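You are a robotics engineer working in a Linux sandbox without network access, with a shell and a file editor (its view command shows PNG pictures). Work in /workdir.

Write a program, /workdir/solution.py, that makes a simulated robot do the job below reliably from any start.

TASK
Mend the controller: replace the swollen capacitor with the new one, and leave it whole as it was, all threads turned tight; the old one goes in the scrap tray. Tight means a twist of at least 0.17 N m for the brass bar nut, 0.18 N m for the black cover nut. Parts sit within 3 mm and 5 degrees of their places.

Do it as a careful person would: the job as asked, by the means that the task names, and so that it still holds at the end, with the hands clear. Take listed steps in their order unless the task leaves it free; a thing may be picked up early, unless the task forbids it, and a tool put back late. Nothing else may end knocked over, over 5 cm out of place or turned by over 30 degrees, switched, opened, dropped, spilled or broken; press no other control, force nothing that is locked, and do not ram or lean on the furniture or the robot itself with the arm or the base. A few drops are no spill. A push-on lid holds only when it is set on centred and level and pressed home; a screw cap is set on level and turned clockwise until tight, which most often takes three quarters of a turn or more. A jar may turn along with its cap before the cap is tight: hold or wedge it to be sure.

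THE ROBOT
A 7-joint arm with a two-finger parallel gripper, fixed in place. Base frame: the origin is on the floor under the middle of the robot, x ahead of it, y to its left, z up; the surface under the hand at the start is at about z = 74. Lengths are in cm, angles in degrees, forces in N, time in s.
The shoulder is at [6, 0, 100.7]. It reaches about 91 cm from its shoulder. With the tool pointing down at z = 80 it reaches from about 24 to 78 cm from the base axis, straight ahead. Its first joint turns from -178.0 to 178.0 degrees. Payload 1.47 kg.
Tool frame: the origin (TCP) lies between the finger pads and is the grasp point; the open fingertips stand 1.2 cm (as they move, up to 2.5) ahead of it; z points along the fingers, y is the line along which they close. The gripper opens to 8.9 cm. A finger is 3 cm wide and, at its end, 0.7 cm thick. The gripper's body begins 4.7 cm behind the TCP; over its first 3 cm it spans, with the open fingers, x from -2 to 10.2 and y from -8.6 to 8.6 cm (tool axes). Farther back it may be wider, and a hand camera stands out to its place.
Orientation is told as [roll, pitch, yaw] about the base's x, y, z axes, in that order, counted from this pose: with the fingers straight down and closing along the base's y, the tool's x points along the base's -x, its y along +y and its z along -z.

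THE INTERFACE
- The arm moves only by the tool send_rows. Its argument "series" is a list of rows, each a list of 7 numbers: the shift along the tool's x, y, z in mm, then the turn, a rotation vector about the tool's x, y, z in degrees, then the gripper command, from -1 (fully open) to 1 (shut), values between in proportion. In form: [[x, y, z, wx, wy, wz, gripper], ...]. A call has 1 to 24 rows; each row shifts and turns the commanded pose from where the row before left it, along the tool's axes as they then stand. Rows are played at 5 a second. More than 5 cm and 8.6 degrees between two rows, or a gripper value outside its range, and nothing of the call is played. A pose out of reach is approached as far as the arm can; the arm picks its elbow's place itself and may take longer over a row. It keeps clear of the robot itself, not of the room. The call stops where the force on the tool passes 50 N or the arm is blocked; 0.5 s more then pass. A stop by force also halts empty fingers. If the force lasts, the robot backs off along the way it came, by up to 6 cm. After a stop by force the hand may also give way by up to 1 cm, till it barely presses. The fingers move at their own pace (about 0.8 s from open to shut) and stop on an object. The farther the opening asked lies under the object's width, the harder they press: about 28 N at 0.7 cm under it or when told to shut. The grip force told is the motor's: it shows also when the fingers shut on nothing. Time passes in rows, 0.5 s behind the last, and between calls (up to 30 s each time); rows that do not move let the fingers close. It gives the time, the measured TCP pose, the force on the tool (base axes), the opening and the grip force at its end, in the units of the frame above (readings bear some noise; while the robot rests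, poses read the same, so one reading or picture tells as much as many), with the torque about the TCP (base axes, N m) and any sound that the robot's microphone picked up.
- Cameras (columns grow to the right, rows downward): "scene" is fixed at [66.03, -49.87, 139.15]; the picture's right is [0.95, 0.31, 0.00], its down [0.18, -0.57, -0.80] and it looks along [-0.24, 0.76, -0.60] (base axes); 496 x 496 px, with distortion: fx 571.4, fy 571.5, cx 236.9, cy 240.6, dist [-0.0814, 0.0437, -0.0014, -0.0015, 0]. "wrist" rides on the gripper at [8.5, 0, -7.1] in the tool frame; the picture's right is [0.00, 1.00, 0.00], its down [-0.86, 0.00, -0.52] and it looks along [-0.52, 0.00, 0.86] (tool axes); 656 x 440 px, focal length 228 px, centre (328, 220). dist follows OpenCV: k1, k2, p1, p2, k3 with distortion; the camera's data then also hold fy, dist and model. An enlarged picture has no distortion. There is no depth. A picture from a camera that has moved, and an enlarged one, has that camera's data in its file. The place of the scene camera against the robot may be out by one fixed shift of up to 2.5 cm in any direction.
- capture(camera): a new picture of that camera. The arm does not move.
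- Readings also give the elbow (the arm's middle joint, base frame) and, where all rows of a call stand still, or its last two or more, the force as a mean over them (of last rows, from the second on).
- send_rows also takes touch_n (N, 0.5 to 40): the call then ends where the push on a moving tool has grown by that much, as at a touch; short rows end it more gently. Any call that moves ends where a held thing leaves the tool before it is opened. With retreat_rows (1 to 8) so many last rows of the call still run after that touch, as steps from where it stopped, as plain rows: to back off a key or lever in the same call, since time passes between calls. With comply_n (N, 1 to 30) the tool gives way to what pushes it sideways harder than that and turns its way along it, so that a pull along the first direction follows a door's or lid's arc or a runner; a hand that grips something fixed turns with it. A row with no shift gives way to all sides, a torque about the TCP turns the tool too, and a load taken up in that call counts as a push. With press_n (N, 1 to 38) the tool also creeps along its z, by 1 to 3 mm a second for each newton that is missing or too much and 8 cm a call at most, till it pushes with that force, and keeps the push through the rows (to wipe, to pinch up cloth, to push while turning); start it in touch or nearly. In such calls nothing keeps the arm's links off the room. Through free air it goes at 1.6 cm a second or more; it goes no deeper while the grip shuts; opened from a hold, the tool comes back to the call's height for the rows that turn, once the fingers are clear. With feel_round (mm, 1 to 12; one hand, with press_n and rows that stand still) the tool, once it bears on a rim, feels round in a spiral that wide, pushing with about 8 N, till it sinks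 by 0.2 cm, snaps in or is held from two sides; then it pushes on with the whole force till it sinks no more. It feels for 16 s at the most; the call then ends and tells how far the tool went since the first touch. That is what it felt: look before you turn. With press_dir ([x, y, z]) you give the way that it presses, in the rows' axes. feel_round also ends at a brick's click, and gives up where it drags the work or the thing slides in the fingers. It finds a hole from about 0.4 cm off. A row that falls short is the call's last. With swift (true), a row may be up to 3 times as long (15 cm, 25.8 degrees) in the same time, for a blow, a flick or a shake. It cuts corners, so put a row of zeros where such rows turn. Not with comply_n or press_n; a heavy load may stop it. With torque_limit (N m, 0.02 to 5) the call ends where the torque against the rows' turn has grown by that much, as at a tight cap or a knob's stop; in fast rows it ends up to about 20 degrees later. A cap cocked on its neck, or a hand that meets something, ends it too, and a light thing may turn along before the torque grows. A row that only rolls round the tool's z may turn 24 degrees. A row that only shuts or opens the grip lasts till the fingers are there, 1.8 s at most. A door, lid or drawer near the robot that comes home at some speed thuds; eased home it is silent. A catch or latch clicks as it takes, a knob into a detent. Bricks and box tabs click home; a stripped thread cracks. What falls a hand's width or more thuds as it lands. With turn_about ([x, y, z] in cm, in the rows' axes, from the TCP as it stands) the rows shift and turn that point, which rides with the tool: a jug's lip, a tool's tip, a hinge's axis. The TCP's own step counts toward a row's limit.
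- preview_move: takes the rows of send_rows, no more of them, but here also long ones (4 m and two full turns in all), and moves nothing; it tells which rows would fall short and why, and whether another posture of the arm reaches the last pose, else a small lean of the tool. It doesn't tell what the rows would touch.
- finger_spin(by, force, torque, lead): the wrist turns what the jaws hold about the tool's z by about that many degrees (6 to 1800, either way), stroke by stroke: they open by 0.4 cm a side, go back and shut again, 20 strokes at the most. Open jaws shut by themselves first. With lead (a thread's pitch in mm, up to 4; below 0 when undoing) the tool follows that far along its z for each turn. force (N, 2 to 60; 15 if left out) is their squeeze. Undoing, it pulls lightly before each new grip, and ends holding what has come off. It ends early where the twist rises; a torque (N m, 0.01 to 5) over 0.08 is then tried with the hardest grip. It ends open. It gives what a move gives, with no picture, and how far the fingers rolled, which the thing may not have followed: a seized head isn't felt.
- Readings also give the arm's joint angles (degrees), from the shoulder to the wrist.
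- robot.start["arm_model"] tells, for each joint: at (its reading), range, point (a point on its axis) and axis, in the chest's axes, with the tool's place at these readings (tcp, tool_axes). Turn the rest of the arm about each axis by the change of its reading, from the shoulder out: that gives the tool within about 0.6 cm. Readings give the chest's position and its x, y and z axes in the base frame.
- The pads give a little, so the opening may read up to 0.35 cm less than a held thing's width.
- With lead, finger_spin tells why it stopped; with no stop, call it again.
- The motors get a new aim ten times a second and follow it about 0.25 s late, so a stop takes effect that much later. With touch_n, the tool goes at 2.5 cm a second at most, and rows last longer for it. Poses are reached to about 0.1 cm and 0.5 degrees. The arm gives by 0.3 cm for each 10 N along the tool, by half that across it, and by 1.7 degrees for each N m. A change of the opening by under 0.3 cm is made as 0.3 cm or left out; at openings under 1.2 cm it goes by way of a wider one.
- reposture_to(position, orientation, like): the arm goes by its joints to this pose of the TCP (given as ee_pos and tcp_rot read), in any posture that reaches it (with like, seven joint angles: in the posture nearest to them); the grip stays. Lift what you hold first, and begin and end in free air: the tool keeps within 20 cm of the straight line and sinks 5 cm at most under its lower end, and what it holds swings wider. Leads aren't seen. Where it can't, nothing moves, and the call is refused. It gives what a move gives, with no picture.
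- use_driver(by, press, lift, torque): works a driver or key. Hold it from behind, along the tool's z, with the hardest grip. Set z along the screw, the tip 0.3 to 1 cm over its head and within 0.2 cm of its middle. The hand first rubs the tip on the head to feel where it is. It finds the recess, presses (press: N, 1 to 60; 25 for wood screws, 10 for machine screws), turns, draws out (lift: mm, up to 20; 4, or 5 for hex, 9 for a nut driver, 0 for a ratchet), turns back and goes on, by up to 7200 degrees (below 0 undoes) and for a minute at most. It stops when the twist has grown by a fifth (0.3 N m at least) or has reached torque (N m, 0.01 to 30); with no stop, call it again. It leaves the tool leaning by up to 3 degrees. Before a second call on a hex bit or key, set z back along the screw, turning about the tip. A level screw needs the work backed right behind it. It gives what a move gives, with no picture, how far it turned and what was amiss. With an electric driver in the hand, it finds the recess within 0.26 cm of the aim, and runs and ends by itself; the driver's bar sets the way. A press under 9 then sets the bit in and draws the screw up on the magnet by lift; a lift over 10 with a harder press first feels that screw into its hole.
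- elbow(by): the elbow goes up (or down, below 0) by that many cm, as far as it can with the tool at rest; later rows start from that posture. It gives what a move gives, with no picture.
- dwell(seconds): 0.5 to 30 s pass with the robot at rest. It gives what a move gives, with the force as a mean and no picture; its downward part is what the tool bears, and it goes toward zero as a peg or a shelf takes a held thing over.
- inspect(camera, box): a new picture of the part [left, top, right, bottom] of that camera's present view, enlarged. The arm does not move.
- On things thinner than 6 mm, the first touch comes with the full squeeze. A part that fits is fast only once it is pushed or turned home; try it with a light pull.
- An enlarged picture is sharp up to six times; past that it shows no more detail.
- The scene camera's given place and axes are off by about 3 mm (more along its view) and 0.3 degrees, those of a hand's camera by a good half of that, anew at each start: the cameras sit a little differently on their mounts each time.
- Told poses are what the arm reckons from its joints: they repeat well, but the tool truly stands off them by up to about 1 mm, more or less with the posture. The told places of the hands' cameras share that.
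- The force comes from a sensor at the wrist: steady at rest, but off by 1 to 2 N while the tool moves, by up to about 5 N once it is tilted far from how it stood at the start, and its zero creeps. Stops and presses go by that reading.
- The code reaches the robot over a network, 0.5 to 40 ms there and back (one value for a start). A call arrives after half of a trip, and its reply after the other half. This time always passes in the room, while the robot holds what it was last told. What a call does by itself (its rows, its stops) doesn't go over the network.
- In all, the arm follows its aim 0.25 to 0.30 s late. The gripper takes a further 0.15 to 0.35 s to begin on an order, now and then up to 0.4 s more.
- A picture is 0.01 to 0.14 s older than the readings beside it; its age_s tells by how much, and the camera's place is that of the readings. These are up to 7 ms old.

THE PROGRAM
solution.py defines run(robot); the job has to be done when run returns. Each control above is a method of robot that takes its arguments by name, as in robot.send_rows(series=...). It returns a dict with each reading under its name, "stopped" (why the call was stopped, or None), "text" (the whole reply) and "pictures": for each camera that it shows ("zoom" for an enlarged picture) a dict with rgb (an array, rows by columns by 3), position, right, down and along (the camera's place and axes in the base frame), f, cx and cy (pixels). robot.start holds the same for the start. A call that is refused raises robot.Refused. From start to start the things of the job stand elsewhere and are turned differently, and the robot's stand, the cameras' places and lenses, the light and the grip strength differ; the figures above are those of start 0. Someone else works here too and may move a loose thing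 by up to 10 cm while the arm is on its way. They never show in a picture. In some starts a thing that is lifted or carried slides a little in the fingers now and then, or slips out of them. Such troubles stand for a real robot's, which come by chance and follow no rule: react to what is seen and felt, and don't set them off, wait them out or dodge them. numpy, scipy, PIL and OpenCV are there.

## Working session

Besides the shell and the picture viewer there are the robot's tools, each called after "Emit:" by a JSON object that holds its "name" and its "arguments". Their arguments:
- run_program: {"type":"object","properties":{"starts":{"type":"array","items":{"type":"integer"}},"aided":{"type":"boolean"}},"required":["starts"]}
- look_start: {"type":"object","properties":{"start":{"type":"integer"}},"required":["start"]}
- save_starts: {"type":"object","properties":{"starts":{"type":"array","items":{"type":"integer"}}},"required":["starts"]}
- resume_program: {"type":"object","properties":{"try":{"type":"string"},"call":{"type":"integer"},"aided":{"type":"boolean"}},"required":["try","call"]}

Start 0 reads:
time_s: 0.0
ee_pos: [26.97, 31.2, 109.09]
tcp_rot: [-0.1, 0.0, 0.0]
force: [0.0, 0.0, 0.0]
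ft_torque: [-0.01, -0.01, 0.0]
grip_width: 8.88
finger_force: 0.0
joint angles: [55.9, -19.7, 0.1, 116.3, 0.0, 83.4, -124.0]
elbow: [3.22, -4.1, 130.1]
chest position: [0.0, 0.01, 100.7]
chest axes: [[1.0, 0.0001, 0.0], [-0.0001, 1.0, 0.0], [0.0, 0.0, 1.0]]
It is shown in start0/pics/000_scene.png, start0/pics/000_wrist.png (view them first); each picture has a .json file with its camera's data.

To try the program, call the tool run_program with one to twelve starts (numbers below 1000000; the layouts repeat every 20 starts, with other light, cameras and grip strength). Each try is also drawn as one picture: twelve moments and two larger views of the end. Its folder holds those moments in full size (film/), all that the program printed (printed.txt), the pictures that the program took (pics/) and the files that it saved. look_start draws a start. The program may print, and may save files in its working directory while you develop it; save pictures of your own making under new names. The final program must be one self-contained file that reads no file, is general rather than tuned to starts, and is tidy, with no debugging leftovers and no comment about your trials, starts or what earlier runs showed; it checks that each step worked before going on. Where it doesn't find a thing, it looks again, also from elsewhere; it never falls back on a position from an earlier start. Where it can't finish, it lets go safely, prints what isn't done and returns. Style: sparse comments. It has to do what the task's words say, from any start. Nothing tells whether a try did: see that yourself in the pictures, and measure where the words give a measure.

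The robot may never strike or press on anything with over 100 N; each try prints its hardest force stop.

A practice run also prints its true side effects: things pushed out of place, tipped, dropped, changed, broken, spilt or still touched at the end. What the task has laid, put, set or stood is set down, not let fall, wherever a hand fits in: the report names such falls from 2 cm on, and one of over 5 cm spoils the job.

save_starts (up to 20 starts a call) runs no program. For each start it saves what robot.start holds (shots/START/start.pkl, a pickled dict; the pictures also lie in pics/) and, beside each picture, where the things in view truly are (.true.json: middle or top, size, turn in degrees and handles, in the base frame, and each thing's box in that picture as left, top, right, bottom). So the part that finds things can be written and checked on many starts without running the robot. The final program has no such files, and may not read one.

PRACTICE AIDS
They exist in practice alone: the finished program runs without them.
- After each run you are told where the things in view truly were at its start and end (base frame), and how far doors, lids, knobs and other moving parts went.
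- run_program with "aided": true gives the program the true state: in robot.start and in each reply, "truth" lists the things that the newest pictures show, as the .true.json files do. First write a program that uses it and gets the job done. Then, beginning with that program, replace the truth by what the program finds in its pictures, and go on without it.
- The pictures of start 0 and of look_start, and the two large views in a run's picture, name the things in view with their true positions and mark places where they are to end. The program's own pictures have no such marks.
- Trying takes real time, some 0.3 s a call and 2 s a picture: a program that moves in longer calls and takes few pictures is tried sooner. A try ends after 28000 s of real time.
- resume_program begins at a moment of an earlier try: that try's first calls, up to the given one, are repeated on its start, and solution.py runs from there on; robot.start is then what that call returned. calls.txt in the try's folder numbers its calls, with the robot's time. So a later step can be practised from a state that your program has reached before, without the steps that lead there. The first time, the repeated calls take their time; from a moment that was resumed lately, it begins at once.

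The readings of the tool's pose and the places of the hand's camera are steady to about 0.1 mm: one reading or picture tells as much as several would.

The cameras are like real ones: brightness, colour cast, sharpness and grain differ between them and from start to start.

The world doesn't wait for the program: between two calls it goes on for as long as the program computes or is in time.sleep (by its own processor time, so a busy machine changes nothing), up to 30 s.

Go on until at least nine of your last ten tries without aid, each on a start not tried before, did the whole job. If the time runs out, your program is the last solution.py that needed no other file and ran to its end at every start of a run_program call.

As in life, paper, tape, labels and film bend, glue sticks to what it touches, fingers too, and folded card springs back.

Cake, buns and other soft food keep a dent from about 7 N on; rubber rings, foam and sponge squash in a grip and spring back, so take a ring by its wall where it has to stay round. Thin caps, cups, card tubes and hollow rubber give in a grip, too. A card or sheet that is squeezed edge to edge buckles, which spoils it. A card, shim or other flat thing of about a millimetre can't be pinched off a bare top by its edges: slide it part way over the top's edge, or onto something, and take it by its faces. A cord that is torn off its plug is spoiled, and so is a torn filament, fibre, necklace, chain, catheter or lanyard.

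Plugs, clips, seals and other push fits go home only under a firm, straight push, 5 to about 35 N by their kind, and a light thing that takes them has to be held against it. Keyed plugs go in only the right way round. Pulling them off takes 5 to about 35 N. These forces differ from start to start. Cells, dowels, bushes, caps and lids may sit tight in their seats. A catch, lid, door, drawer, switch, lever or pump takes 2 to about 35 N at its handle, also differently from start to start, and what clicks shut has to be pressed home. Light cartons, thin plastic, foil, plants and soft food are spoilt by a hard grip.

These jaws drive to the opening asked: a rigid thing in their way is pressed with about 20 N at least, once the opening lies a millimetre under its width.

```bash
cd /workdir; ls -laR . | head -50; cat start0/pics/*.json; nproc; python3 -c "import cv2, scipy, numpy; print(cv2.__version__, scipy.__version__, numpy.__version__)"
```

```text
.:
total 16
drwxr-xr-x  4 agent agent 4096 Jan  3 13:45 .
drwxr-xr-x 22 root  root  4096 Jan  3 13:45 ..
drwxr-xr-x  2 agent agent 4096 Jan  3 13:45 pics
drwxr-xr-x  3 agent agent 4096 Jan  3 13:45 start0

./pics:
total 8
drwxr-xr-x 2 agent agent 4096 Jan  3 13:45 .
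drwxr-xr-x 4 agent agent 4096 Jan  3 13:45 ..

./start0:
total 12
drwxr-xr-x 3 agent agent 4096 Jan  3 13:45 .
drwxr-xr-x 4 agent agent 4096 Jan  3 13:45 ..
drwxr-xr-x 2 agent agent 4096 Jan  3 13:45 pics

./start0/pics:
total 780
drwxr-xr-x 2 agent agent   4096 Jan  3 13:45 .
drwxr-xr-x 3 agent agent   4096 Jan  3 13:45 ..
-rw-r--r-- 1 agent agent    275 Jan  1  1970 000_scene.json
-rw-r--r-- 1 agent agent 423523 Jan  1  1970 000_scene.png
-rw-r--r-- 1 agent agent    194 Jan  1  1970 000_wrist.json
-rw-r--r-- 1 agent agent 353536 Jan  1  1970 000_wrist.png
{"position": [66.03, -49.87, 139.15], "right": [0.9519, 0.3063, 0.0], "down": [0.1841, -0.5721, -0.7993], "along": [-0.2448, 0.7609, -0.601], "f": 571.4, "cx": 236.9, "cy": 240.6, "fy": 571.5, "dist": [-0.0814, 0.0437, -0.0014, -0.0015, 0], "model": "radial", "age_s": 0.043}{"position": [18.47, 31.16, 116.23], "right": [-0.0031, 1.0, -0.0005], "down": [0.8561, 0.0029, 0.5167], "along": [0.5167, 0.0012, -0.8561], "f": 227.6, "cx": 328.0, "cy": 220.0, "age_s": 0.032}2
4.12.0 1.16.1 2.3.5
```

View /workdir/start0/pics/000_scene.png

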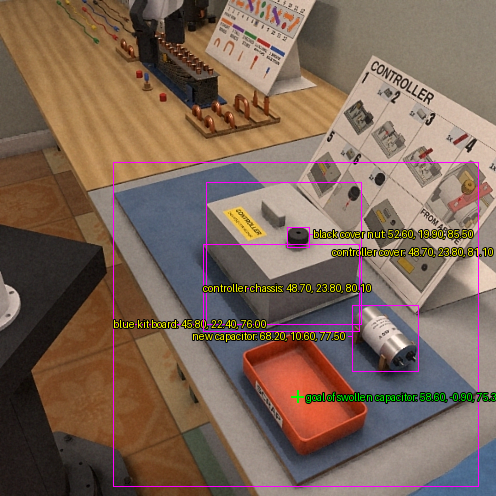

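View /workdir/start0/pics/000_wrist.png

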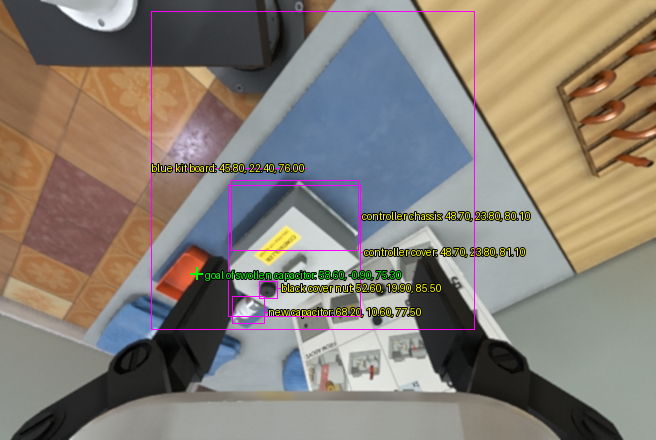

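Emit:
{"name": "save_starts", "arguments": {"starts": [0,1,2,3,4,5,6,7,8,9,10,11,12,13,14,15,16,17,18,19]}}

```text
shots/0: start.pkl, pics/000_scene.true.json, pics/000_wrist.true.json
shots/1: start.pkl, pics/000_scene.true.json, pics/000_wrist.true.json
shots/2: start.pkl, pics/000_scene.true.json, pics/000_wrist.true.json
shots/3: start.pkl, pics/000_scene.true.json, pics/000_wrist.true.json
shots/4: start.pkl, pics/000_scene.true.json, pics/000_wrist.true.json
shots/5: start.pkl, pics/000_scene.true.json, pics/000_wrist.true.json
shots/6: start.pkl, pics/000_scene.true.json, pics/000_wrist.true.json
shots/7: start.pkl, pics/000_scene.true.json, pics/000_wrist.true.json
shots/8: start.pkl, pics/000_scene.true.json, pics/000_wrist.true.json
shots/9: start.pkl, pics/000_scene.true.json, pics/000_wrist.true.json
shots/10: start.pkl, pics/000_scene.true.json, pics/000_wrist.true.json
shots/11: start.pkl, pics/000_scene.true.json, pics/000_wrist.true.json
shots/12: start.pkl, pics/000_scene.true.json, pics/000_wrist.true.json
shots/13: start.pkl, pics/000_scene.true.json, pics/000_wrist.true.json
shots/14: start.pkl, pics/000_scene.true.json, pics/000_wrist.true.json
shots/15: start.pkl, pics/000_scene.true.json, pics/000_wrist.true.json
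shots/16: start.pkl, pics/000_scene.true.json, pics/000_wrist.true.json
shots/17: start.pkl, pics/000_scene.true.json, pics/000_wrist.true.json
shots/18: start.pkl, pics/000_scene.true.json, pics/000_wrist.true.json
shots/19: start.pkl, pics/000_scene.true.json, pics/000_wrist.true.json
```

```bash
cd /workdir; ls shots/0/pics; cat shots/0/pics/*.true.json; python3 -c "
import pickle
d=pickle.load(open('shots/0/start.pkl','rb'))
for k,v in d.items():
    if k!='pictures': print(k, v)
for k,v in d['pictures'].items(): print(k,{a:(b if a!='rgb' else b.shape) for a,b in v.items()})
"
python3 -c "
from PIL import Image
import numpy as np
for cam,(w,h),n in (('scene',(496,496),4),('wrist',(492,330),4)):
  for part in range(2):
    im=Image.new('RGB',(w*4,h*3))
    for i in range(10):
        im.paste(Image.open(f'shots/{i+10*part}/pics/000_{cam}.png').resize((w,h)),((i%4)*w,(i//4)*h))
    im.save(f'pics/m_{cam}{part}.png')
"
```

```text
000_scene.json
000_scene.png
000_scene.true.json
000_wrist.json
000_wrist.png
000_wrist.true.json
{"time_s": 0.0, "things": [{"name": "new capacitor", "centre": [68.2, 10.6, 77.5], "size": [4.5, 4.4, 10.2], "yaw": 45.0, "tilt": 90, "foot_top_z": [75.3, 79.7], "box": [352, 305, 418, 371]}, {"name": "controller cover", "centre": [48.7, 23.8, 81.1], "size": [22.0, 16.0, 11.2], "yaw": -45.0, "tilt": 0, "foot_top_z": [75.5, 86.7], "handles": [[47.2, 25.3, 85.7]], "box": [206, 182, 361, 324]}, {"name": "black cover nut", "centre": [52.6, 19.9, 85.5], "size": [3.2, 3.2, 2.0], "yaw": -45.0, "tilt": 0, "foot_top_z": [84.5, 86.5], "box": [287, 227, 309, 247]}, {"name": "scrap tray", "top": [58.6, -0.9, 75.3], "size": [15.4, 9.4], "yaw": -45.0}, {"name": "blue kit board", "centre": [45.8, 22.4, 76.0], "size": [72.0, 29.0, 4.0], "yaw": -45.0, "tilt": 0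, "foot_top_z": [74.0, 78.0], "box": [113, 162, 478, 486]}, {"name": "controller chassis", "centre": [48.7, 23.8, 80.1], "size": [23.2, 17.2, 10.4], "yaw": -45.0, "tilt": 0, "foot_top_z": [74.9, 85.3], "box": [203, 244, 359, 331]}]}{"time_s": 0.0, "things": [{"name": "new capacitor", "centre": [68.2, 10.6, 77.5], "size": [4.5, 4.4, 10.2], "yaw": 45.0, "tilt": 90, "foot_top_z": [75.3, 79.7], "box": [232, 296, 264, 323]}, {"name": "controller cover", "centre": [48.7, 23.8, 81.1], "size": [22.0, 16.0, 11.2], "yaw": -45.0, "tilt": 0, "foot_top_z": [75.5, 86.7], "handles": [[47.2, 25.3, 85.7]], "box": [228, 185, 360, 316]}, {"name": "black cover nut", "centre": [52.6, 19.9, 85.5], "size": [3.2, 3.2, 2.0], "yaw": -45.0, "tilt": 0, "foot_top_z": [84.5, 86.5], "box": [259, 281, 277, 298]}, {"name": "scrap tray", "top": [58.6, -0.9, 75.3], "size": [15.4, 9.4], "yaw": -45.0}, {"name": "blue kit board", "centre": [45.8, 22.4, 76.0], "size": [72.0, 29.0, 4.0], "yaw": -45.0, "tilt": 0, "foot_top_z": [74.0, 78.0], "box": [151, 11, 474, 329]}, {"name": "controller chassis", "centre": [48.7, 23.8, 80.1], "size": [23.2, 17.2, 10.4], "yaw": -45.0, "tilt": 0, "foot_top_z": [74.9, 85.3], "box": [231, 180, 358, 250]}]}stopped None
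text time_s: 0.0
ee_pos: [26.97, 31.2, 109.09]
tcp_rot: [-0.1, 0.0, 0.0]
force: [0.0, 0.0, 0.0]
ft_torque: [-0.01, -0.01, 0.0]
grip_width: 8.88
finger_force: 0.0
joint angles: [55.9, -19.7, 0.1, 116.3, 0.0, 83.4, -124.0]
elbow: [3.22, -4.1, 130.1]
chest position: [0.0, 0.01, 100.7]
chest axes: [[1.0, 0.0001, 0.0], [-0.0001, 1.0, 0.0], [0.0, 0.0, 1.0]]
time_s 0.0
ee_pos [26.97, 31.2, 109.09]
tcp_rot [-0.1, 0.0, 0.0]
force [0.0, 0.0, 0.0]
ft_torque [-0.01, -0.01, 0.0]
grip_width 8.88
finger_force 0.0
joint angles [55.9, -19.7, 0.1, 116.3, 0.0, 83.4, -124.0]
elbow [3.22, -4.1, 130.1]
chest position [0.0, 0.01, 100.7]
chest axes [[1.0, 0.0001, 0.0], [-0.0001, 1.0, 0.0], [0.0, 0.0, 1.0]]
arm_model {'at': [55.95, -19.66, 0.12, 116.32, 0.02, 83.39, -123.98], 'range': [[-175.0, 175.0], [-116.0, 118.0], [-175.0, 175.0], [-3.0, 181.0], [-175.0, 175.0], [-95.0, 178.0], [-175.0, 175.0]], 'point': [[6.0, 0.0, 0.0], [6.0, 0.0, 0.0], [0.48, -8.17, 27.59], [3.24, -4.06, 29.36], [22.74, 24.91, 33.08], [22.74, 24.91, 33.08], [26.98, 31.2, 23.38]], 'axis': [[0.0, 0.0, 1.0], [-0.8285, 0.56, 0.0], [-0.1884, -0.2787, 0.9417], [-0.8296, 0.5584, -0.0007], [0.5547, 0.8239, -0.116], [-0.8296, 0.5584, -0.0004], [-0.0002, -0.001, -1.0]], 'slides': [False, False, False, False, False, False, False], 'tcp': [26.98, 31.19, 8.4], 'tool_axes': [[-1.0, -0.0007, 0.0002], [-0.0007, 1.0, -0.001], [-0.0002, -0.001, -1.0]]}
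scene {'position': array([ 66.03, -49.87, 139.15]), 'right': array([0.9519, 0.3063, 0.    ]), 'down': array([ 0.1841, -0.5721, -0.7993]), 'along': array([-0.2448,  0.7609, -0.601 ]), 'f': 571.4, 'cx': 236.9, 'cy': 240.6, 'fy': 571.5, 'dist': array([-0.0814,  0.0437, -0.0014, -0.0015,  0.    ]), 'model': 'radial', 'age_s': 0.043, 'rgb': (496, 496, 3)}
wrist {'position': array([ 18.47,  31.16, 116.23]), 'right': array([-3.1e-03,  1.0e+00, -5.0e-04]), 'down': array([0.8561, 0.0029, 0.5167]), 'along': array([ 0.5167,  0.0012, -0.8561]), 'f': 227.6, 'cx': 328.0, 'cy': 220.0, 'age_s': 0.032, 'rgb': (440, 656, 3)}
```

View /workdir/pics/m_scene0.png

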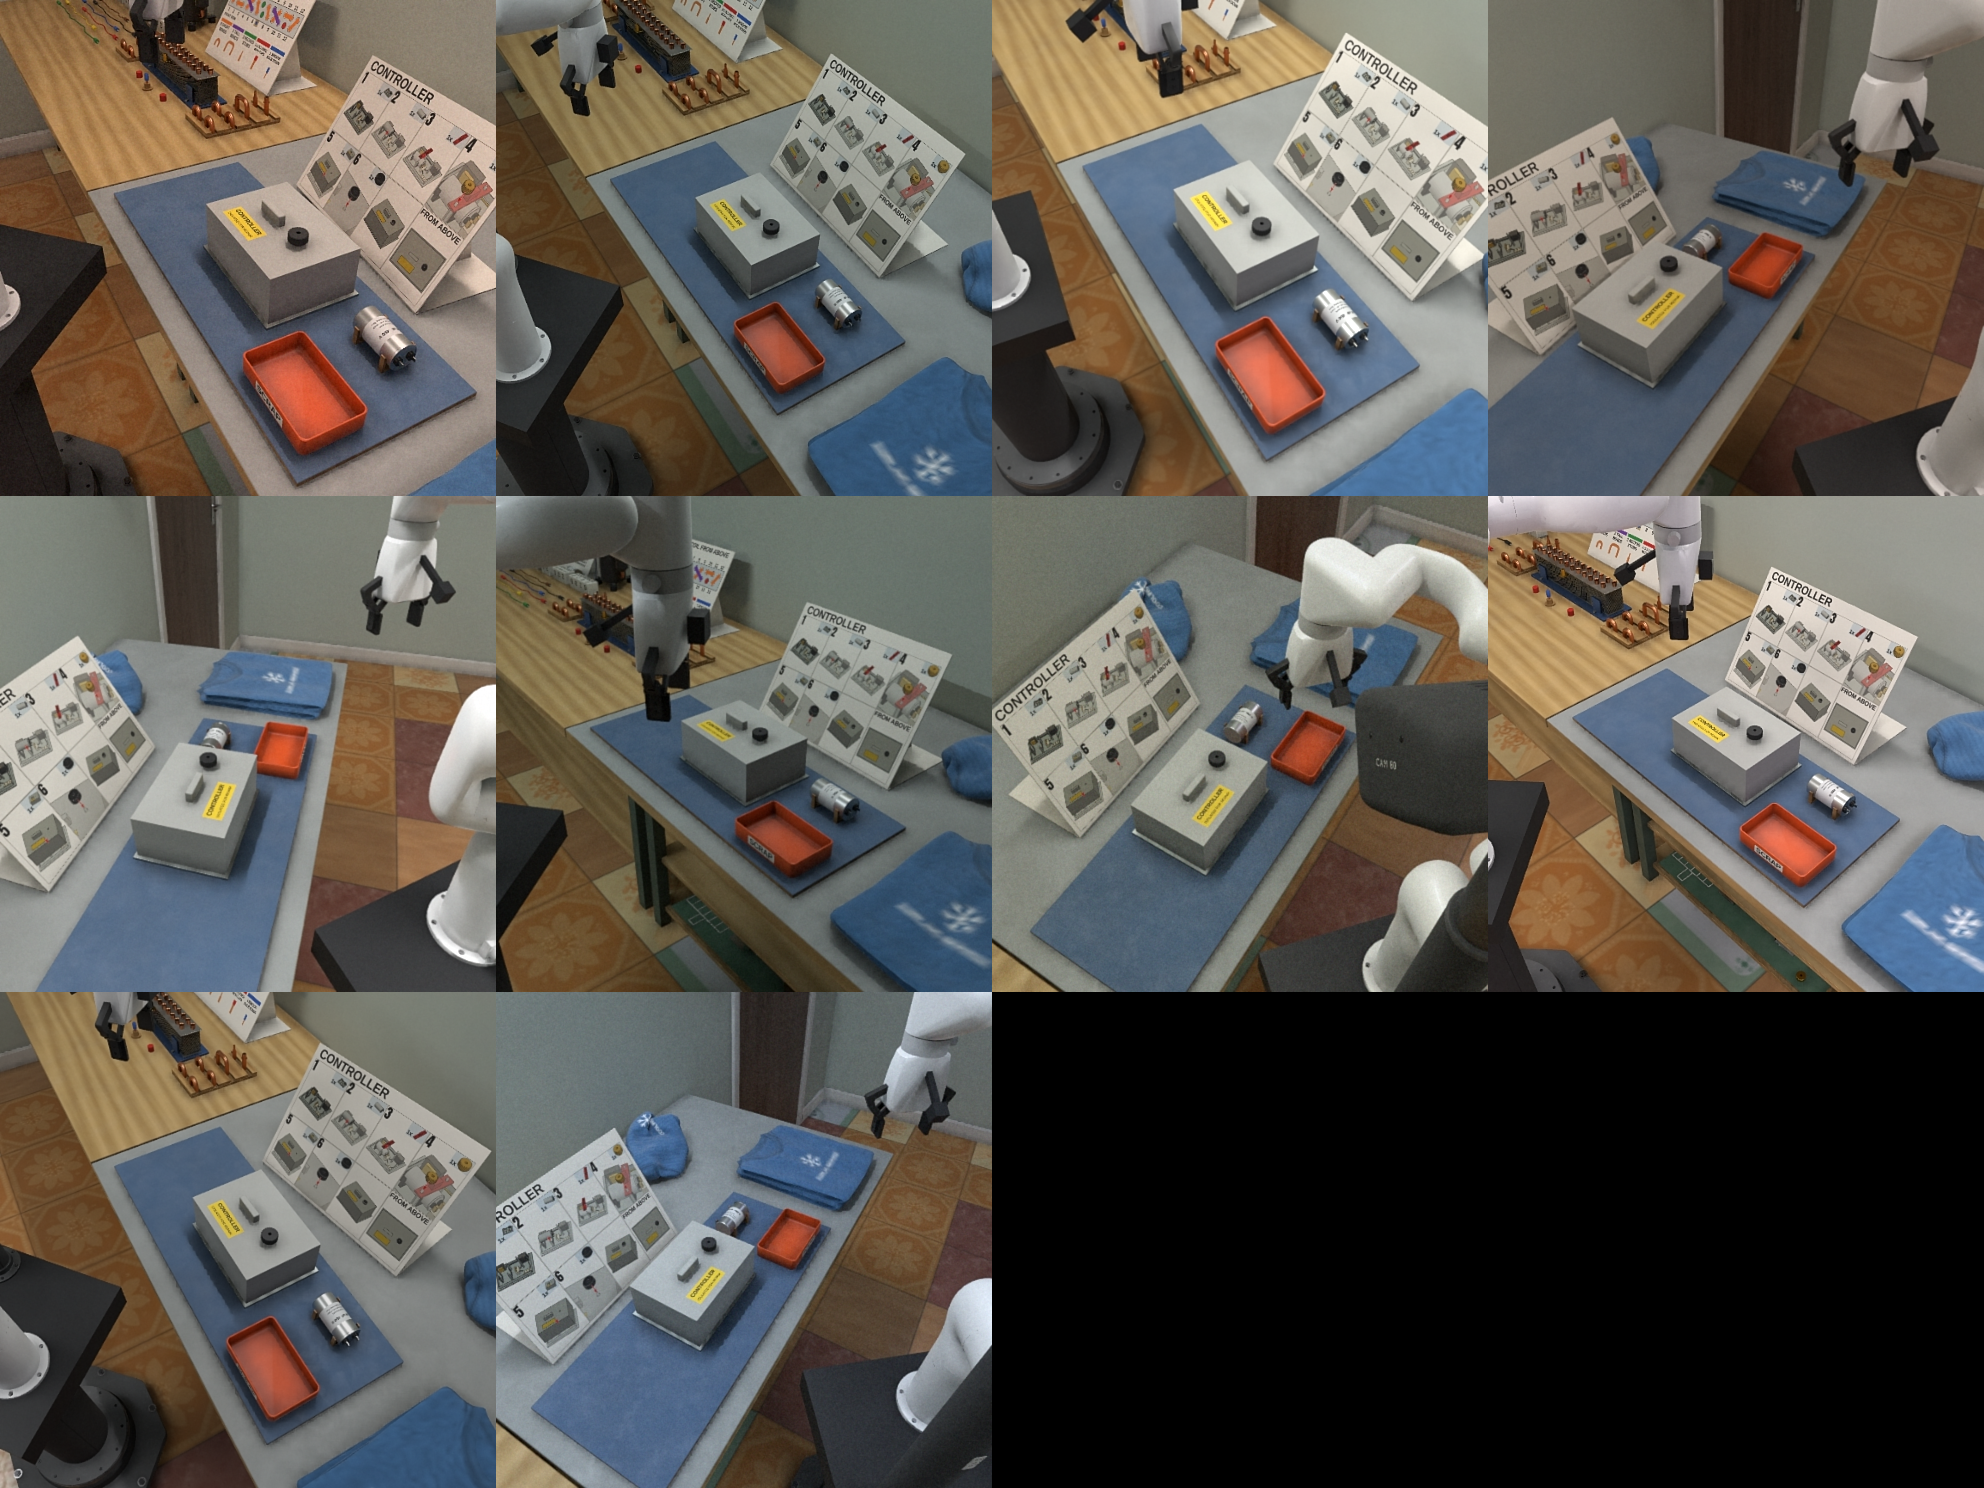

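View /workdir/pics/m_scene1.png

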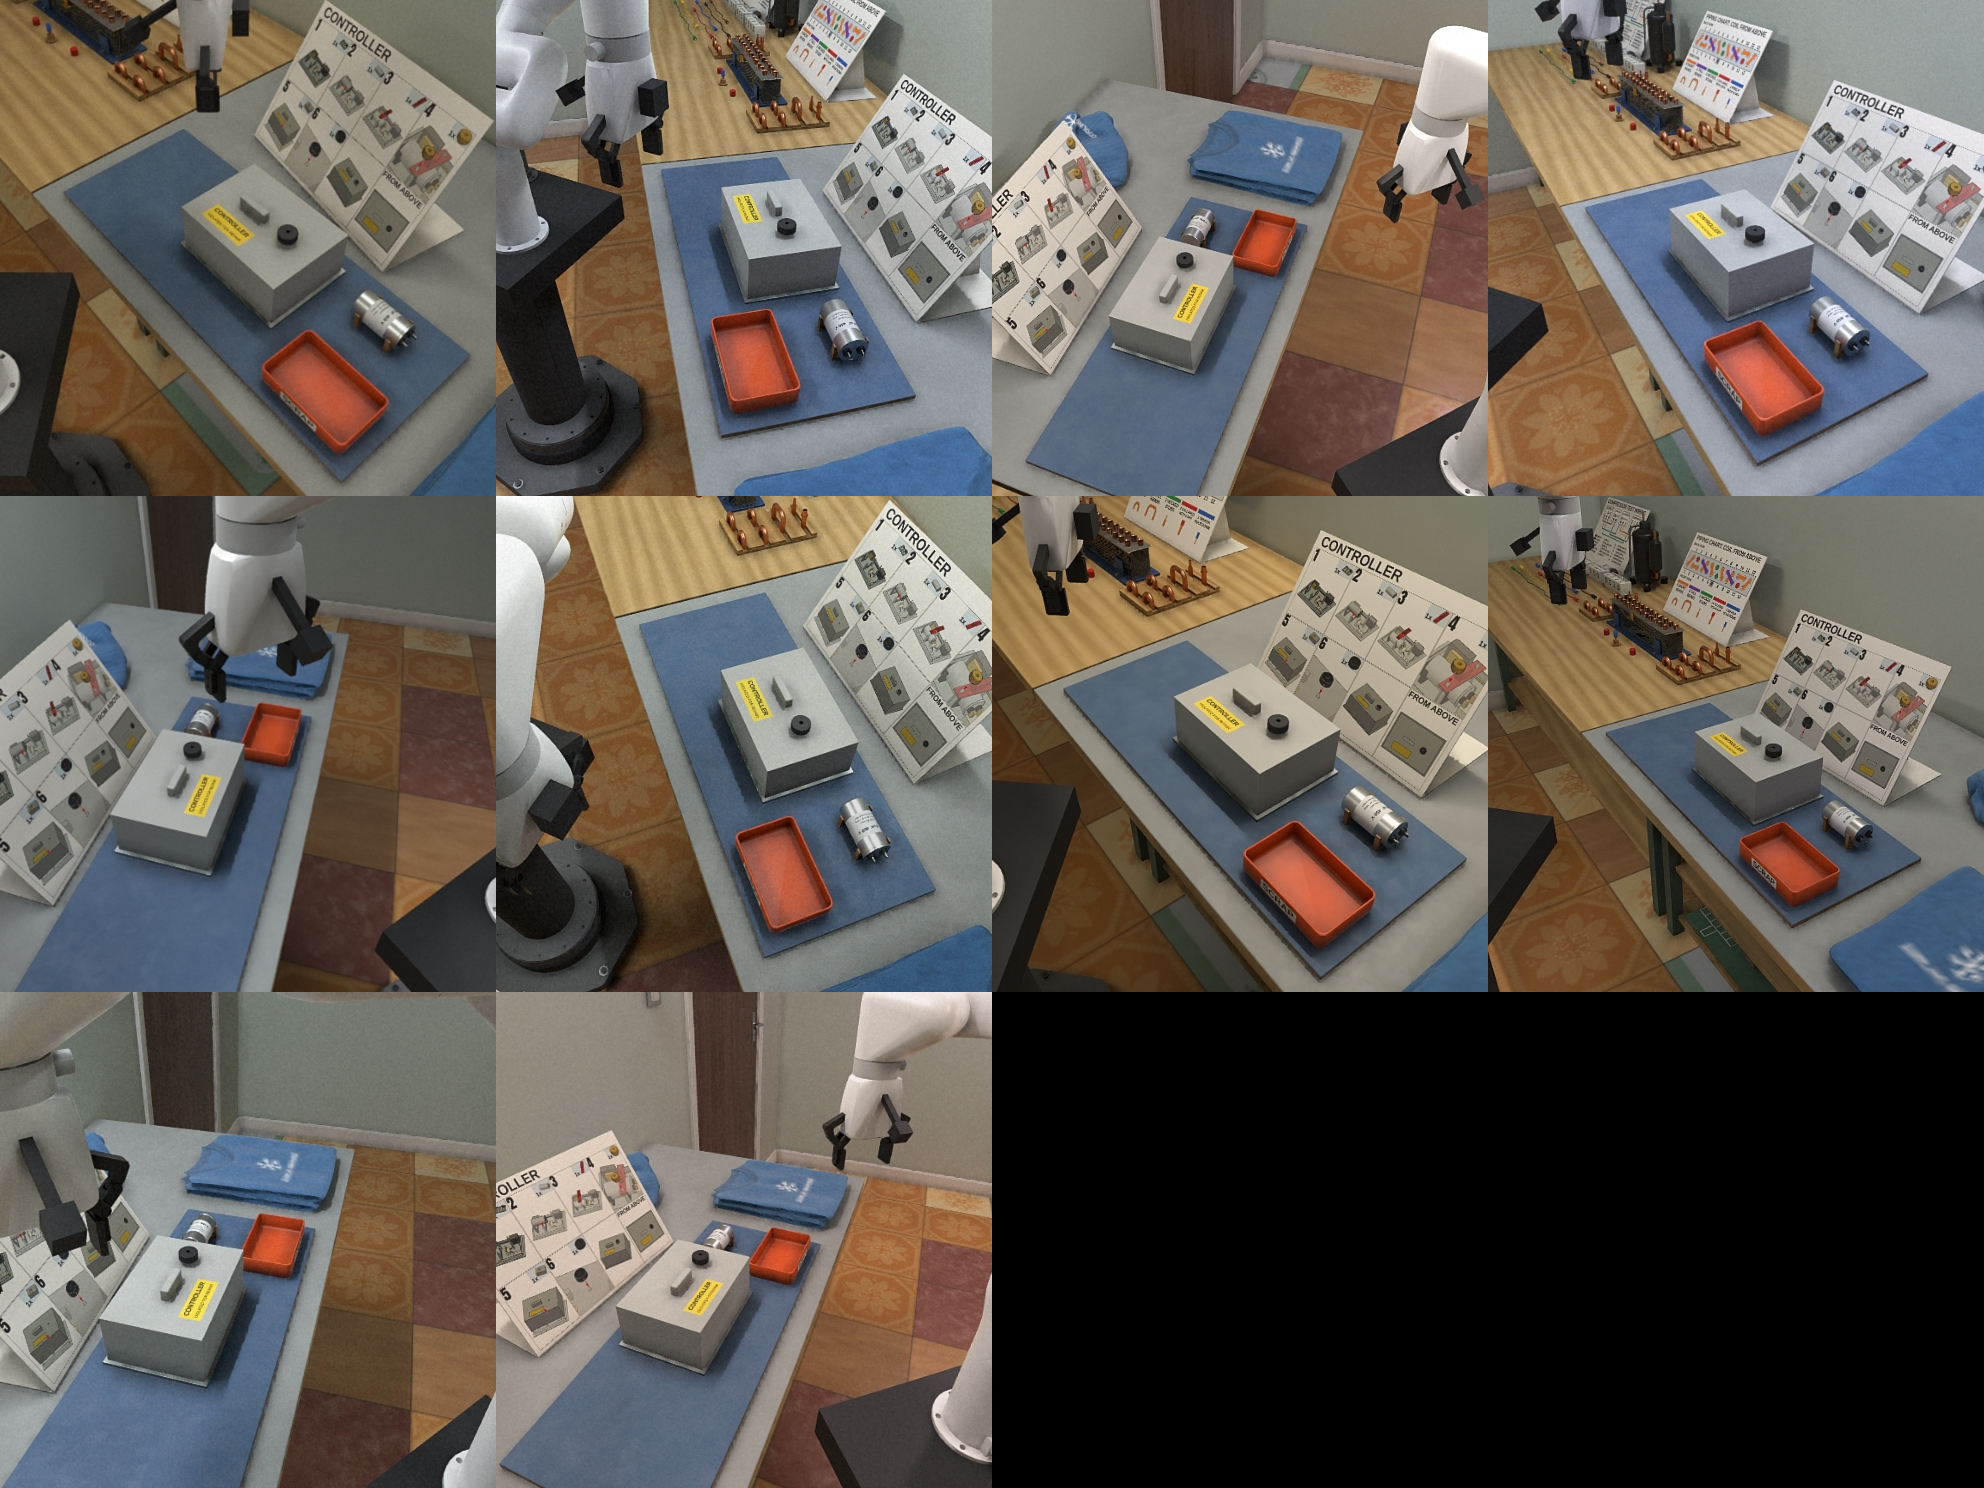

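```bash
cd /workdir; python3 -c "
import pickle, json, numpy as np
for i in range(20):
    d=pickle.load(open(f'shots/{i}/start.pkl','rb'))
    T={}
    for c in ('scene','wrist'):
        for t in json.load(open(f'shots/{i}/pics/000_{c}.true.json'))['things']: T[t['name']]=t
    ch=T['controller cover']; c=np.array(ch['centre']); a=np.radians(ch['yaw'])
    R=np.array([[np.cos(a),-np.sin(a),0],[np.sin(a),np.cos(a),0],[0,0,1]])
    print(i,'ee',d['ee_pos'],d['tcp_rot'],'cover',c,ch['yaw'],ch['size'],'chest',d['chest position'], 'j',d['joint angles'])
    s=''
    for n,t in T.items():
        p=np.array(t.get('centre',t.get('top')))
        s+=f' | {n[:14]} {np.round(R.T@(p-c),1)} {t[\"yaw\"]-ch[\"yaw\"]:.0f} {t[\"size\"]}'
    print('   robot in kit', np.round(R.T@(np.array([6,0,100.7])-c),1), s)
"
```

```text
0 ee [26.97, 31.2, 109.09] [-0.1, 0.0, 0.0] cover [48.7 23.8 81.1] -45.0 [22.0, 16.0, 11.2] chest [0.0, 0.01, 100.7] j [55.9, -19.7, 0.1, 116.3, 0.0, 83.4, -124.0]
   robot in kit [-13.4 -47.   19.6]  | new capacitor [23.1  4.5 -3.6] 90 [4.5, 4.4, 10.2] | controller cov [0. 0. 0.] 0 [22.0, 16.0, 11.2] | black cover nu [ 5.5 -0.   4.4] 0 [3.2, 3.2, 2.0] | scrap tray [ 24.5 -10.5  -5.8] 0 [15.4, 9.4] | blue kit board [-1.1 -3.  -5.1] 0 [72.0, 29.0, 4.0] | controller cha [ 0.  0. -1.] 0 [23.2, 17.2, 10.4]
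1 ee [8.16, 36.52, 108.37] [0.0, 0.0, 0.1] cover [38.8 40.4 81.1] -39.0 [22.0, 16.0, 11.2] chest [0.0, 0.0, 100.7] j [86.1, -21.7, 0.3, 119.2, 0.1, 82.5, -93.6]
   robot in kit [ -0.1 -52.   19.6]  | new capacitor [23.1  4.5 -3.6] 90 [4.5, 4.4, 10.2] | controller cov [0. 0. 0.] 0 [22.0, 16.0, 11.2] | black cover nu [ 5.5 -0.   4.4] 0 [3.2, 3.2, 2.0] | scrap tray [ 24.6 -10.5  -5.8] 0 [15.4, 9.4] | blue kit board [-1.  -3.  -5.1] 0 [72.0, 29.0, 4.0]
2 ee [38.88, -5.24, 111.58] [0.2, -0.1, 0.0] cover [ 49.6 -10.8  81.1] -83.0 [22.0, 16.0, 11.2] chest [0.01, 0.0, 100.69] j [65.9, -48.7, -43.8, 115.7, -32.0, 101.5, -153.7]
   robot in kit [-16.  -42.   19.6]  | new capacitor [23.1  4.4 -3.6] 90 [4.5, 4.4, 10.2] | controller cov [0. 0. 0.] 0 [22.0, 16.0, 11.2] | black cover nu [ 5.5 -0.1  4.4] 0 [3.2, 3.2, 2.0] | scrap tray [ 24.5 -10.7  -5.8] 0 [15.4, 9.4] | controller cha [ 0.  0. -1.] 0 [23.2, 17.2, 10.4] | blue kit board [-1.  -3.  -5.1] 0 [72.0, 29.0, 4.0]
3 ee [39.15, 1.48, 105.14] [0.0, 0.0, 0.0] cover [45.9 37.2 81.1] -48.0 [22.0, 16.0, 11.2] chest [0.01, 0.0, 100.7] j [72.5, -50.3, -46.2, 127.5, -33.8, 92.0, -142.5]
   robot in kit [  0.9 -54.5  19.6]  | new capacitor [23.1  4.5 -3.6] 90 [4.5, 4.4, 10.2] | controller cov [0. 0. 0.] 0 [22.0, 16.0, 11.2] | black cover nu [5.5 0.  4.4] 0 [3.2, 3.2, 2.0] | scrap tray [ 24.6 -10.5  -4.5] 0 [16.0, 10.0, 3.5]
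4 ee [45.79, -11.23, 107.23] [0.0, 0.0, 0.0] cover [44.1 29.1 81.1] -40.0 [22.0, 16.0, 11.2] chest [0.01, -0.0, 100.7] j [-41.4, -13.9, 22.4, 113.0, 5.3, 80.0, 159.5]
   robot in kit [-10.5 -46.8  19.6]  | new capacitor [23.2  4.3 -3.6] 90 [4.5, 4.4, 10.2] | controller cov [0. 0. 0.] 0 [22.0, 16.0, 11.2] | black cover nu [ 5.5 -0.1  4.4] 0 [3.2, 3.2, 2.0] | scrap tray [ 24.4 -10.7  -4.5] 0 [16.0, 10.0, 3.5]
5 ee [45.26, 2.7, 111.0] [0.0, 0.0, -0.1] cover [48.5 42.2 81.1] -41.0 [22.0, 16.0, 11.2] chest [0.02, -0.0, 100.69] j [82.7, -37.2, -54.4, 107.9, -29.6, 95.1, -148.1]
   robot in kit [ -4.4 -59.7  19.6]  | new capacitor [23.1  4.4 -3.6] 90 [4.5, 4.4, 10.2] | controller cov [0. 0. 0.] 0 [22.0, 16.0, 11.2] | black cover nu [ 5.5 -0.   4.4] 0 [3.2, 3.2, 2.0] | scrap tray [ 24.4 -10.6  -4.5] 0 [16.0, 10.0, 3.5]
6 ee [45.96, 3.69, 103.18] [-0.1, -0.1, 0.1] cover [46.5 23.7 81.1] -48.0 [22.0, 16.0, 11.2] chest [-0.0, 0.0, 100.71] j [85.3, -41.1, -60.2, 119.5, -35.0, 85.0, -144.0]
   robot in kit [ -9.5 -46.   19.6]  | new capacitor [23.1  4.3 -3.6] 90 [4.5, 4.4, 10.2] | controller cov [0. 0. 0.] 0 [22.0, 16.0, 11.2] | black cover nu [ 5.5 -0.1  4.4] 0 [3.2, 3.2, 2.0] | scrap tray [ 24.4 -10.7  -4.5] 0 [16.0, 10.0, 3.5] | controller cha [ 0.  0. -1.] 0 [23.2, 17.2, 10.4] | blue kit board [-1.  -3.  -5.1] 0 [72.0, 29.0, 4.0]
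7 ee [46.98, 25.44, 112.11] [0.0, 0.0, 0.2] cover [56.3 29.9 81.1] -43.0 [22.0, 16.0, 11.2] chest [0.0, 0.02, 100.69] j [23.5, 1.9, 8.5, 89.5, -0.3, 88.7, -148.1]
   robot in kit [-16.4 -56.2  19.6]  | new capacitor [23.1  4.4 -3.6] 90 [4.5, 4.4, 10.2] | controller cov [0. 0. 0.] 0 [22.0, 16.0, 11.2] | black cover nu [5.4 0.  4.4] 0 [3.2, 3.2, 2.0] | scrap tray [ 24.4 -10.6  -5.8] 0 [15.4, 9.4] | controller cha [ 0.  0. -1.] 0 [23.2, 17.2, 10.4] | blue kit board [-1.  -3.  -5.1] 0 [72.0, 29.0, 4.0]
8 ee [11.78, 49.49, 111.86] [0.0, 0.0, 0.0] cover [38.2 39.4 81.1] -41.0 [22.0, 16.0, 11.2] chest [-0.01, 0.01, 100.71] j [82.5, 5.2, 0.9, 85.9, -0.1, 89.0, -96.6]
   robot in kit [  1.5 -50.9  19.6]  | new capacitor [23.1  4.6 -3.6] 90 [4.5, 4.4, 10.2] | controller cov [0. 0. 0.] 0 [22.0, 16.0, 11.2] | black cover nu [5.5 0.  4.4] 0 [3.2, 3.2, 2.0] | scrap tray [ 24.6 -10.3  -5.8] 0 [15.4, 9.4]
9 ee [44.82, -1.36, 108.28] [0.3, -0.2, 0.3] cover [37.  40.1 81.1] -39.0 [22.0, 16.0, 11.2] chest [0.01, -0.01, 100.71] j [78.4, -42.7, -54.9, 113.5, -33.6, 93.4, -150.6]
   robot in kit [  1.1 -50.7  19.6]  | new capacitor [23.1  4.5 -3.6] 90 [4.5, 4.4, 10.2] | controller cov [0. 0. 0.] 0 [22.0, 16.0, 11.2] | black cover nu [5.5 0.1 4.4] 0 [3.2, 3.2, 2.0] | scrap tray [ 24.5 -10.4  -4.5] 0 [16.0, 10.0, 3.5]
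10 ee [40.45, 31.17, 105.38] [0.0, 0.0, 0.0] cover [48.5 24.3 81.1] -49.0 [22.0, 16.0, 11.2] chest [0.02, 0.01, 100.7] j [41.3, -2.9, 0.8, 106.0, 0.0, 77.0, -137.9]
   robot in kit [ -9.5 -48.   19.6]  | new capacitor [23.1  4.5 -3.6] 90 [4.5, 4.4, 10.2] | controller cov [0. 0. 0.] 0 [22.0, 16.0, 11.2] | black cover nu [ 5.5 -0.   4.4] 0 [3.2, 3.2, 2.0] | scrap tray [ 24.5 -10.5  -5.8] 0 [15.4, 9.4] | controller cha [ 0.  0. -1.] 0 [23.2, 17.2, 10.4] | blue kit board [-0.9 -3.  -5.1] 0 [72.0, 29.0, 4.0] | controller lea [-3.5 27.   6.2] -10 [42.0, 19.3, 26.5]
11 ee [41.66, -4.57, 102.67] [0.0, 0.0, 0.0] cover [55.5 16.7 81.1] -51.0 [22.0, 16.0, 11.2] chest [-0.0, -0.0, 100.69] j [-85.7, -52.1, 54.1, 126.4, 39.7, 90.5, 134.9]
   robot in kit [-18.2 -49.   19.6]  | new capacitor [23.1  4.5 -3.6] 90 [4.5, 4.4, 10.2] | controller cov [0. 0. 0.] 0 [22.0, 16.0, 11.2] | black cover nu [5.5 0.  4.4] 0 [3.2, 3.2, 2.0] | scrap tray [ 24.5 -10.4  -4.5] 0 [16.0, 10.0, 3.5] | blue kit board [-1.  -3.  -5.1] 0 [72.0, 29.0, 4.0] | controller cha [ 0.  0. -1.] 0 [23.2, 17.2, 10.4]
12 ee [35.7, -0.93, 109.07] [0.0, 0.0, 0.0] cover [57.4 32.7 81.1] -46.0 [22.0, 16.0, 11.2] chest [0.0, -0.02, 100.71] j [75.3, -59.8, -40.8, 124.4, -35.7, 104.9, -138.5]
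   robot in kit [-12.2 -59.7  19.6]  | new capacitor [23.1  4.4 -3.6] 90 [4.5, 4.4, 10.2] | controller cov [0. 0. 0.] 0 [22.0, 16.0, 11.2] | black cover nu [ 5.5 -0.   4.4] 0 [3.2, 3.2, 2.0] | scrap tray [ 24.4 -10.7  -5.8] 0 [15.4, 9.4]
13 ee [17.09, 45.43, 108.34] [-0.1, 0.0, 0.0] cover [43.9 42.1 81.1] -39.0 [22.0, 16.0, 11.2] chest [0.0, 0.0, 100.71] j [75.7, -2.0, 0.6, 100.1, 0.0, 82.0, -103.7]
   robot in kit [ -3.  -56.6  19.6]  | new capacitor [23.1  4.7 -3.6] 90 [4.5, 4.4, 10.2] | controller cov [0. 0. 0.] 0 [22.0, 16.0, 11.2] | black cover nu [5.5 0.1 4.4] 0 [3.2, 3.2, 2.0] | scrap tray [ 24.6 -10.3  -5.8] 0 [15.4, 9.4] | blue kit board [-1.  -3.  -5.1] 0 [72.0, 29.0, 4.0] | controller cha [ 0.  0. -1.] 0 [23.2, 17.2, 10.4]
14 ee [36.67, 32.5, 112.36] [0.0, 0.0, -0.1] cover [52.3 35.6 81.1] -49.0 [22.0, 16.0, 11.2] chest [-0.0, -0.01, 100.71] j [46.0, -5.1, 0.7, 96.9, 0.0, 88.2, -133.3]
   robot in kit [ -3.5 -58.3  19.6]  | new capacitor [23.1  4.6 -3.6] 90 [4.5, 4.4, 10.2] | controller cov [0. 0. 0.] 0 [22.0, 16.0, 11.2] | black cover nu [ 5.5 -0.   4.4] 0 [3.2, 3.2, 2.0] | scrap tray [ 24.6 -10.4  -5.8] 0 [15.4, 9.4] | controller cha [ 0.  0. -1.] 0 [23.2, 17.2, 10.4] | blue kit board [-0.9 -3.  -5.1] 0 [72.0, 29.0, 4.0]
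15 ee [38.05, -6.61, 108.65] [-0.1, 0.0, 0.0] cover [49.  36.4 81.1] -46.0 [22.0, 16.0, 11.2] chest [0.01, 0.01, 100.67] j [-101.8, -65.2, 45.6, 119.9, 43.5, 110.0, 119.4]
   robot in kit [ -3.7 -56.2  19.6]  | new capacitor [23.2  4.4 -3.6] 90 [4.5, 4.4, 10.2] | controller cov [0. 0. 0.] 0 [22.0, 16.0, 11.2] | black cover nu [ 5.5 -0.   4.4] 0 [3.2, 3.2, 2.0] | scrap tray [ 24.5 -10.6  -4.5] 0 [16.0, 10.0, 3.5]
16 ee [17.27, 32.4, 103.23] [0.0, 0.0, 0.0] cover [44.7 30.1 81.1] -48.0 [22.0, 16.0, 11.2] chest [-0.01, -0.01, 100.69] j [71.8, -26.5, -0.8, 131.4, -0.4, 75.1, -108.8]
   robot in kit [ -3.5 -48.9  19.6]  | new capacitor [23.1  4.3 -3.6] 90 [4.5, 4.4, 10.2] | controller cov [0. 0. 0.] 0 [22.0, 16.0, 11.2] | black cover nu [ 5.5 -0.1  4.4] 0 [3.2, 3.2, 2.0] | scrap tray [ 24.4 -10.7  -5.8] 0 [15.4, 9.4] | blue kit board [-1.  -3.  -5.1] 0 [72.0, 29.0, 4.0] | controller cha [ 0.  0. -1.] 0 [23.2, 17.2, 10.4]
17 ee [14.35, 45.04, 111.89] [0.0, 0.0, -0.2] cover [53.2 39.7 81.1] -46.0 [22.0, 16.0, 11.2] chest [-0.01, 0.0, 100.7] j [78.8, -3.0, 0.7, 95.4, 0.0, 87.7, -100.3]
   robot in kit [ -4.2 -61.5  19.6]  | new capacitor [23.   4.6 -3.6] 90 [4.5, 4.4, 10.2] | controller cov [0. 0. 0.] 0 [22.0, 16.0, 11.2] | black cover nu [5.4 0.  4.4] 0 [3.2, 3.2, 2.0] | scrap tray [ 24.5 -10.5  -5.8] 0 [15.4, 9.4]
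18 ee [36.19, 39.39, 110.31] [0.1, -0.1, 0.0] cover [54.6 18.1 81.1] -50.0 [22.0, 16.0, 11.2] chest [-0.01, 0.01, 100.7] j [52.4, 4.0, 0.1, 89.9, 0.0, 86.0, -127.5]
   robot in kit [-17.4 -48.9  19.6]  | new capacitor [23.1  4.5 -3.6] 90 [4.5, 4.4, 10.2] | controller cov [0. 0. 0.] 0 [22.0, 16.0, 11.2] | black cover nu [ 5.5 -0.   4.4] 0 [3.2, 3.2, 2.0] | scrap tray [ 24.5 -10.4  -5.8] 0 [15.4, 9.4] | controller cha [ 0.  0. -1.] 0 [23.2, 17.2, 10.4] | short return b [-54.7  12.2  -4.4] 0 [4.8, 1.3, 3.9]
19 ee [44.2, 2.28, 102.93] [0.0, 0.0, 0.0] cover [41.9 36.6 81.1] -40.0 [22.0, 16.0, 11.2] chest [-0.0, -0.01, 100.72] j [81.5, -45.1, -57.0, 122.8, -36.5, 86.6, -143.4]
   robot in kit [ -4.  -51.1  19.6]  | new capacitor [23.   4.6 -3.6] 90 [4.5, 4.4, 10.2] | controller cov [0. 0. 0.] 0 [22.0, 16.0, 11.2] | black cover nu [5.5 0.  4.4] 0 [3.2, 3.2, 2.0] | scrap tray [ 24.4 -10.4  -4.5] 0 [16.0, 10.0, 3.5] | blue kit board [-1.  -3.  -5.1] 0 [72.0, 29.0, 4.0] | controller cha [ 0.  0. -1.] 0 [23.2, 17.2, 10.4]
```

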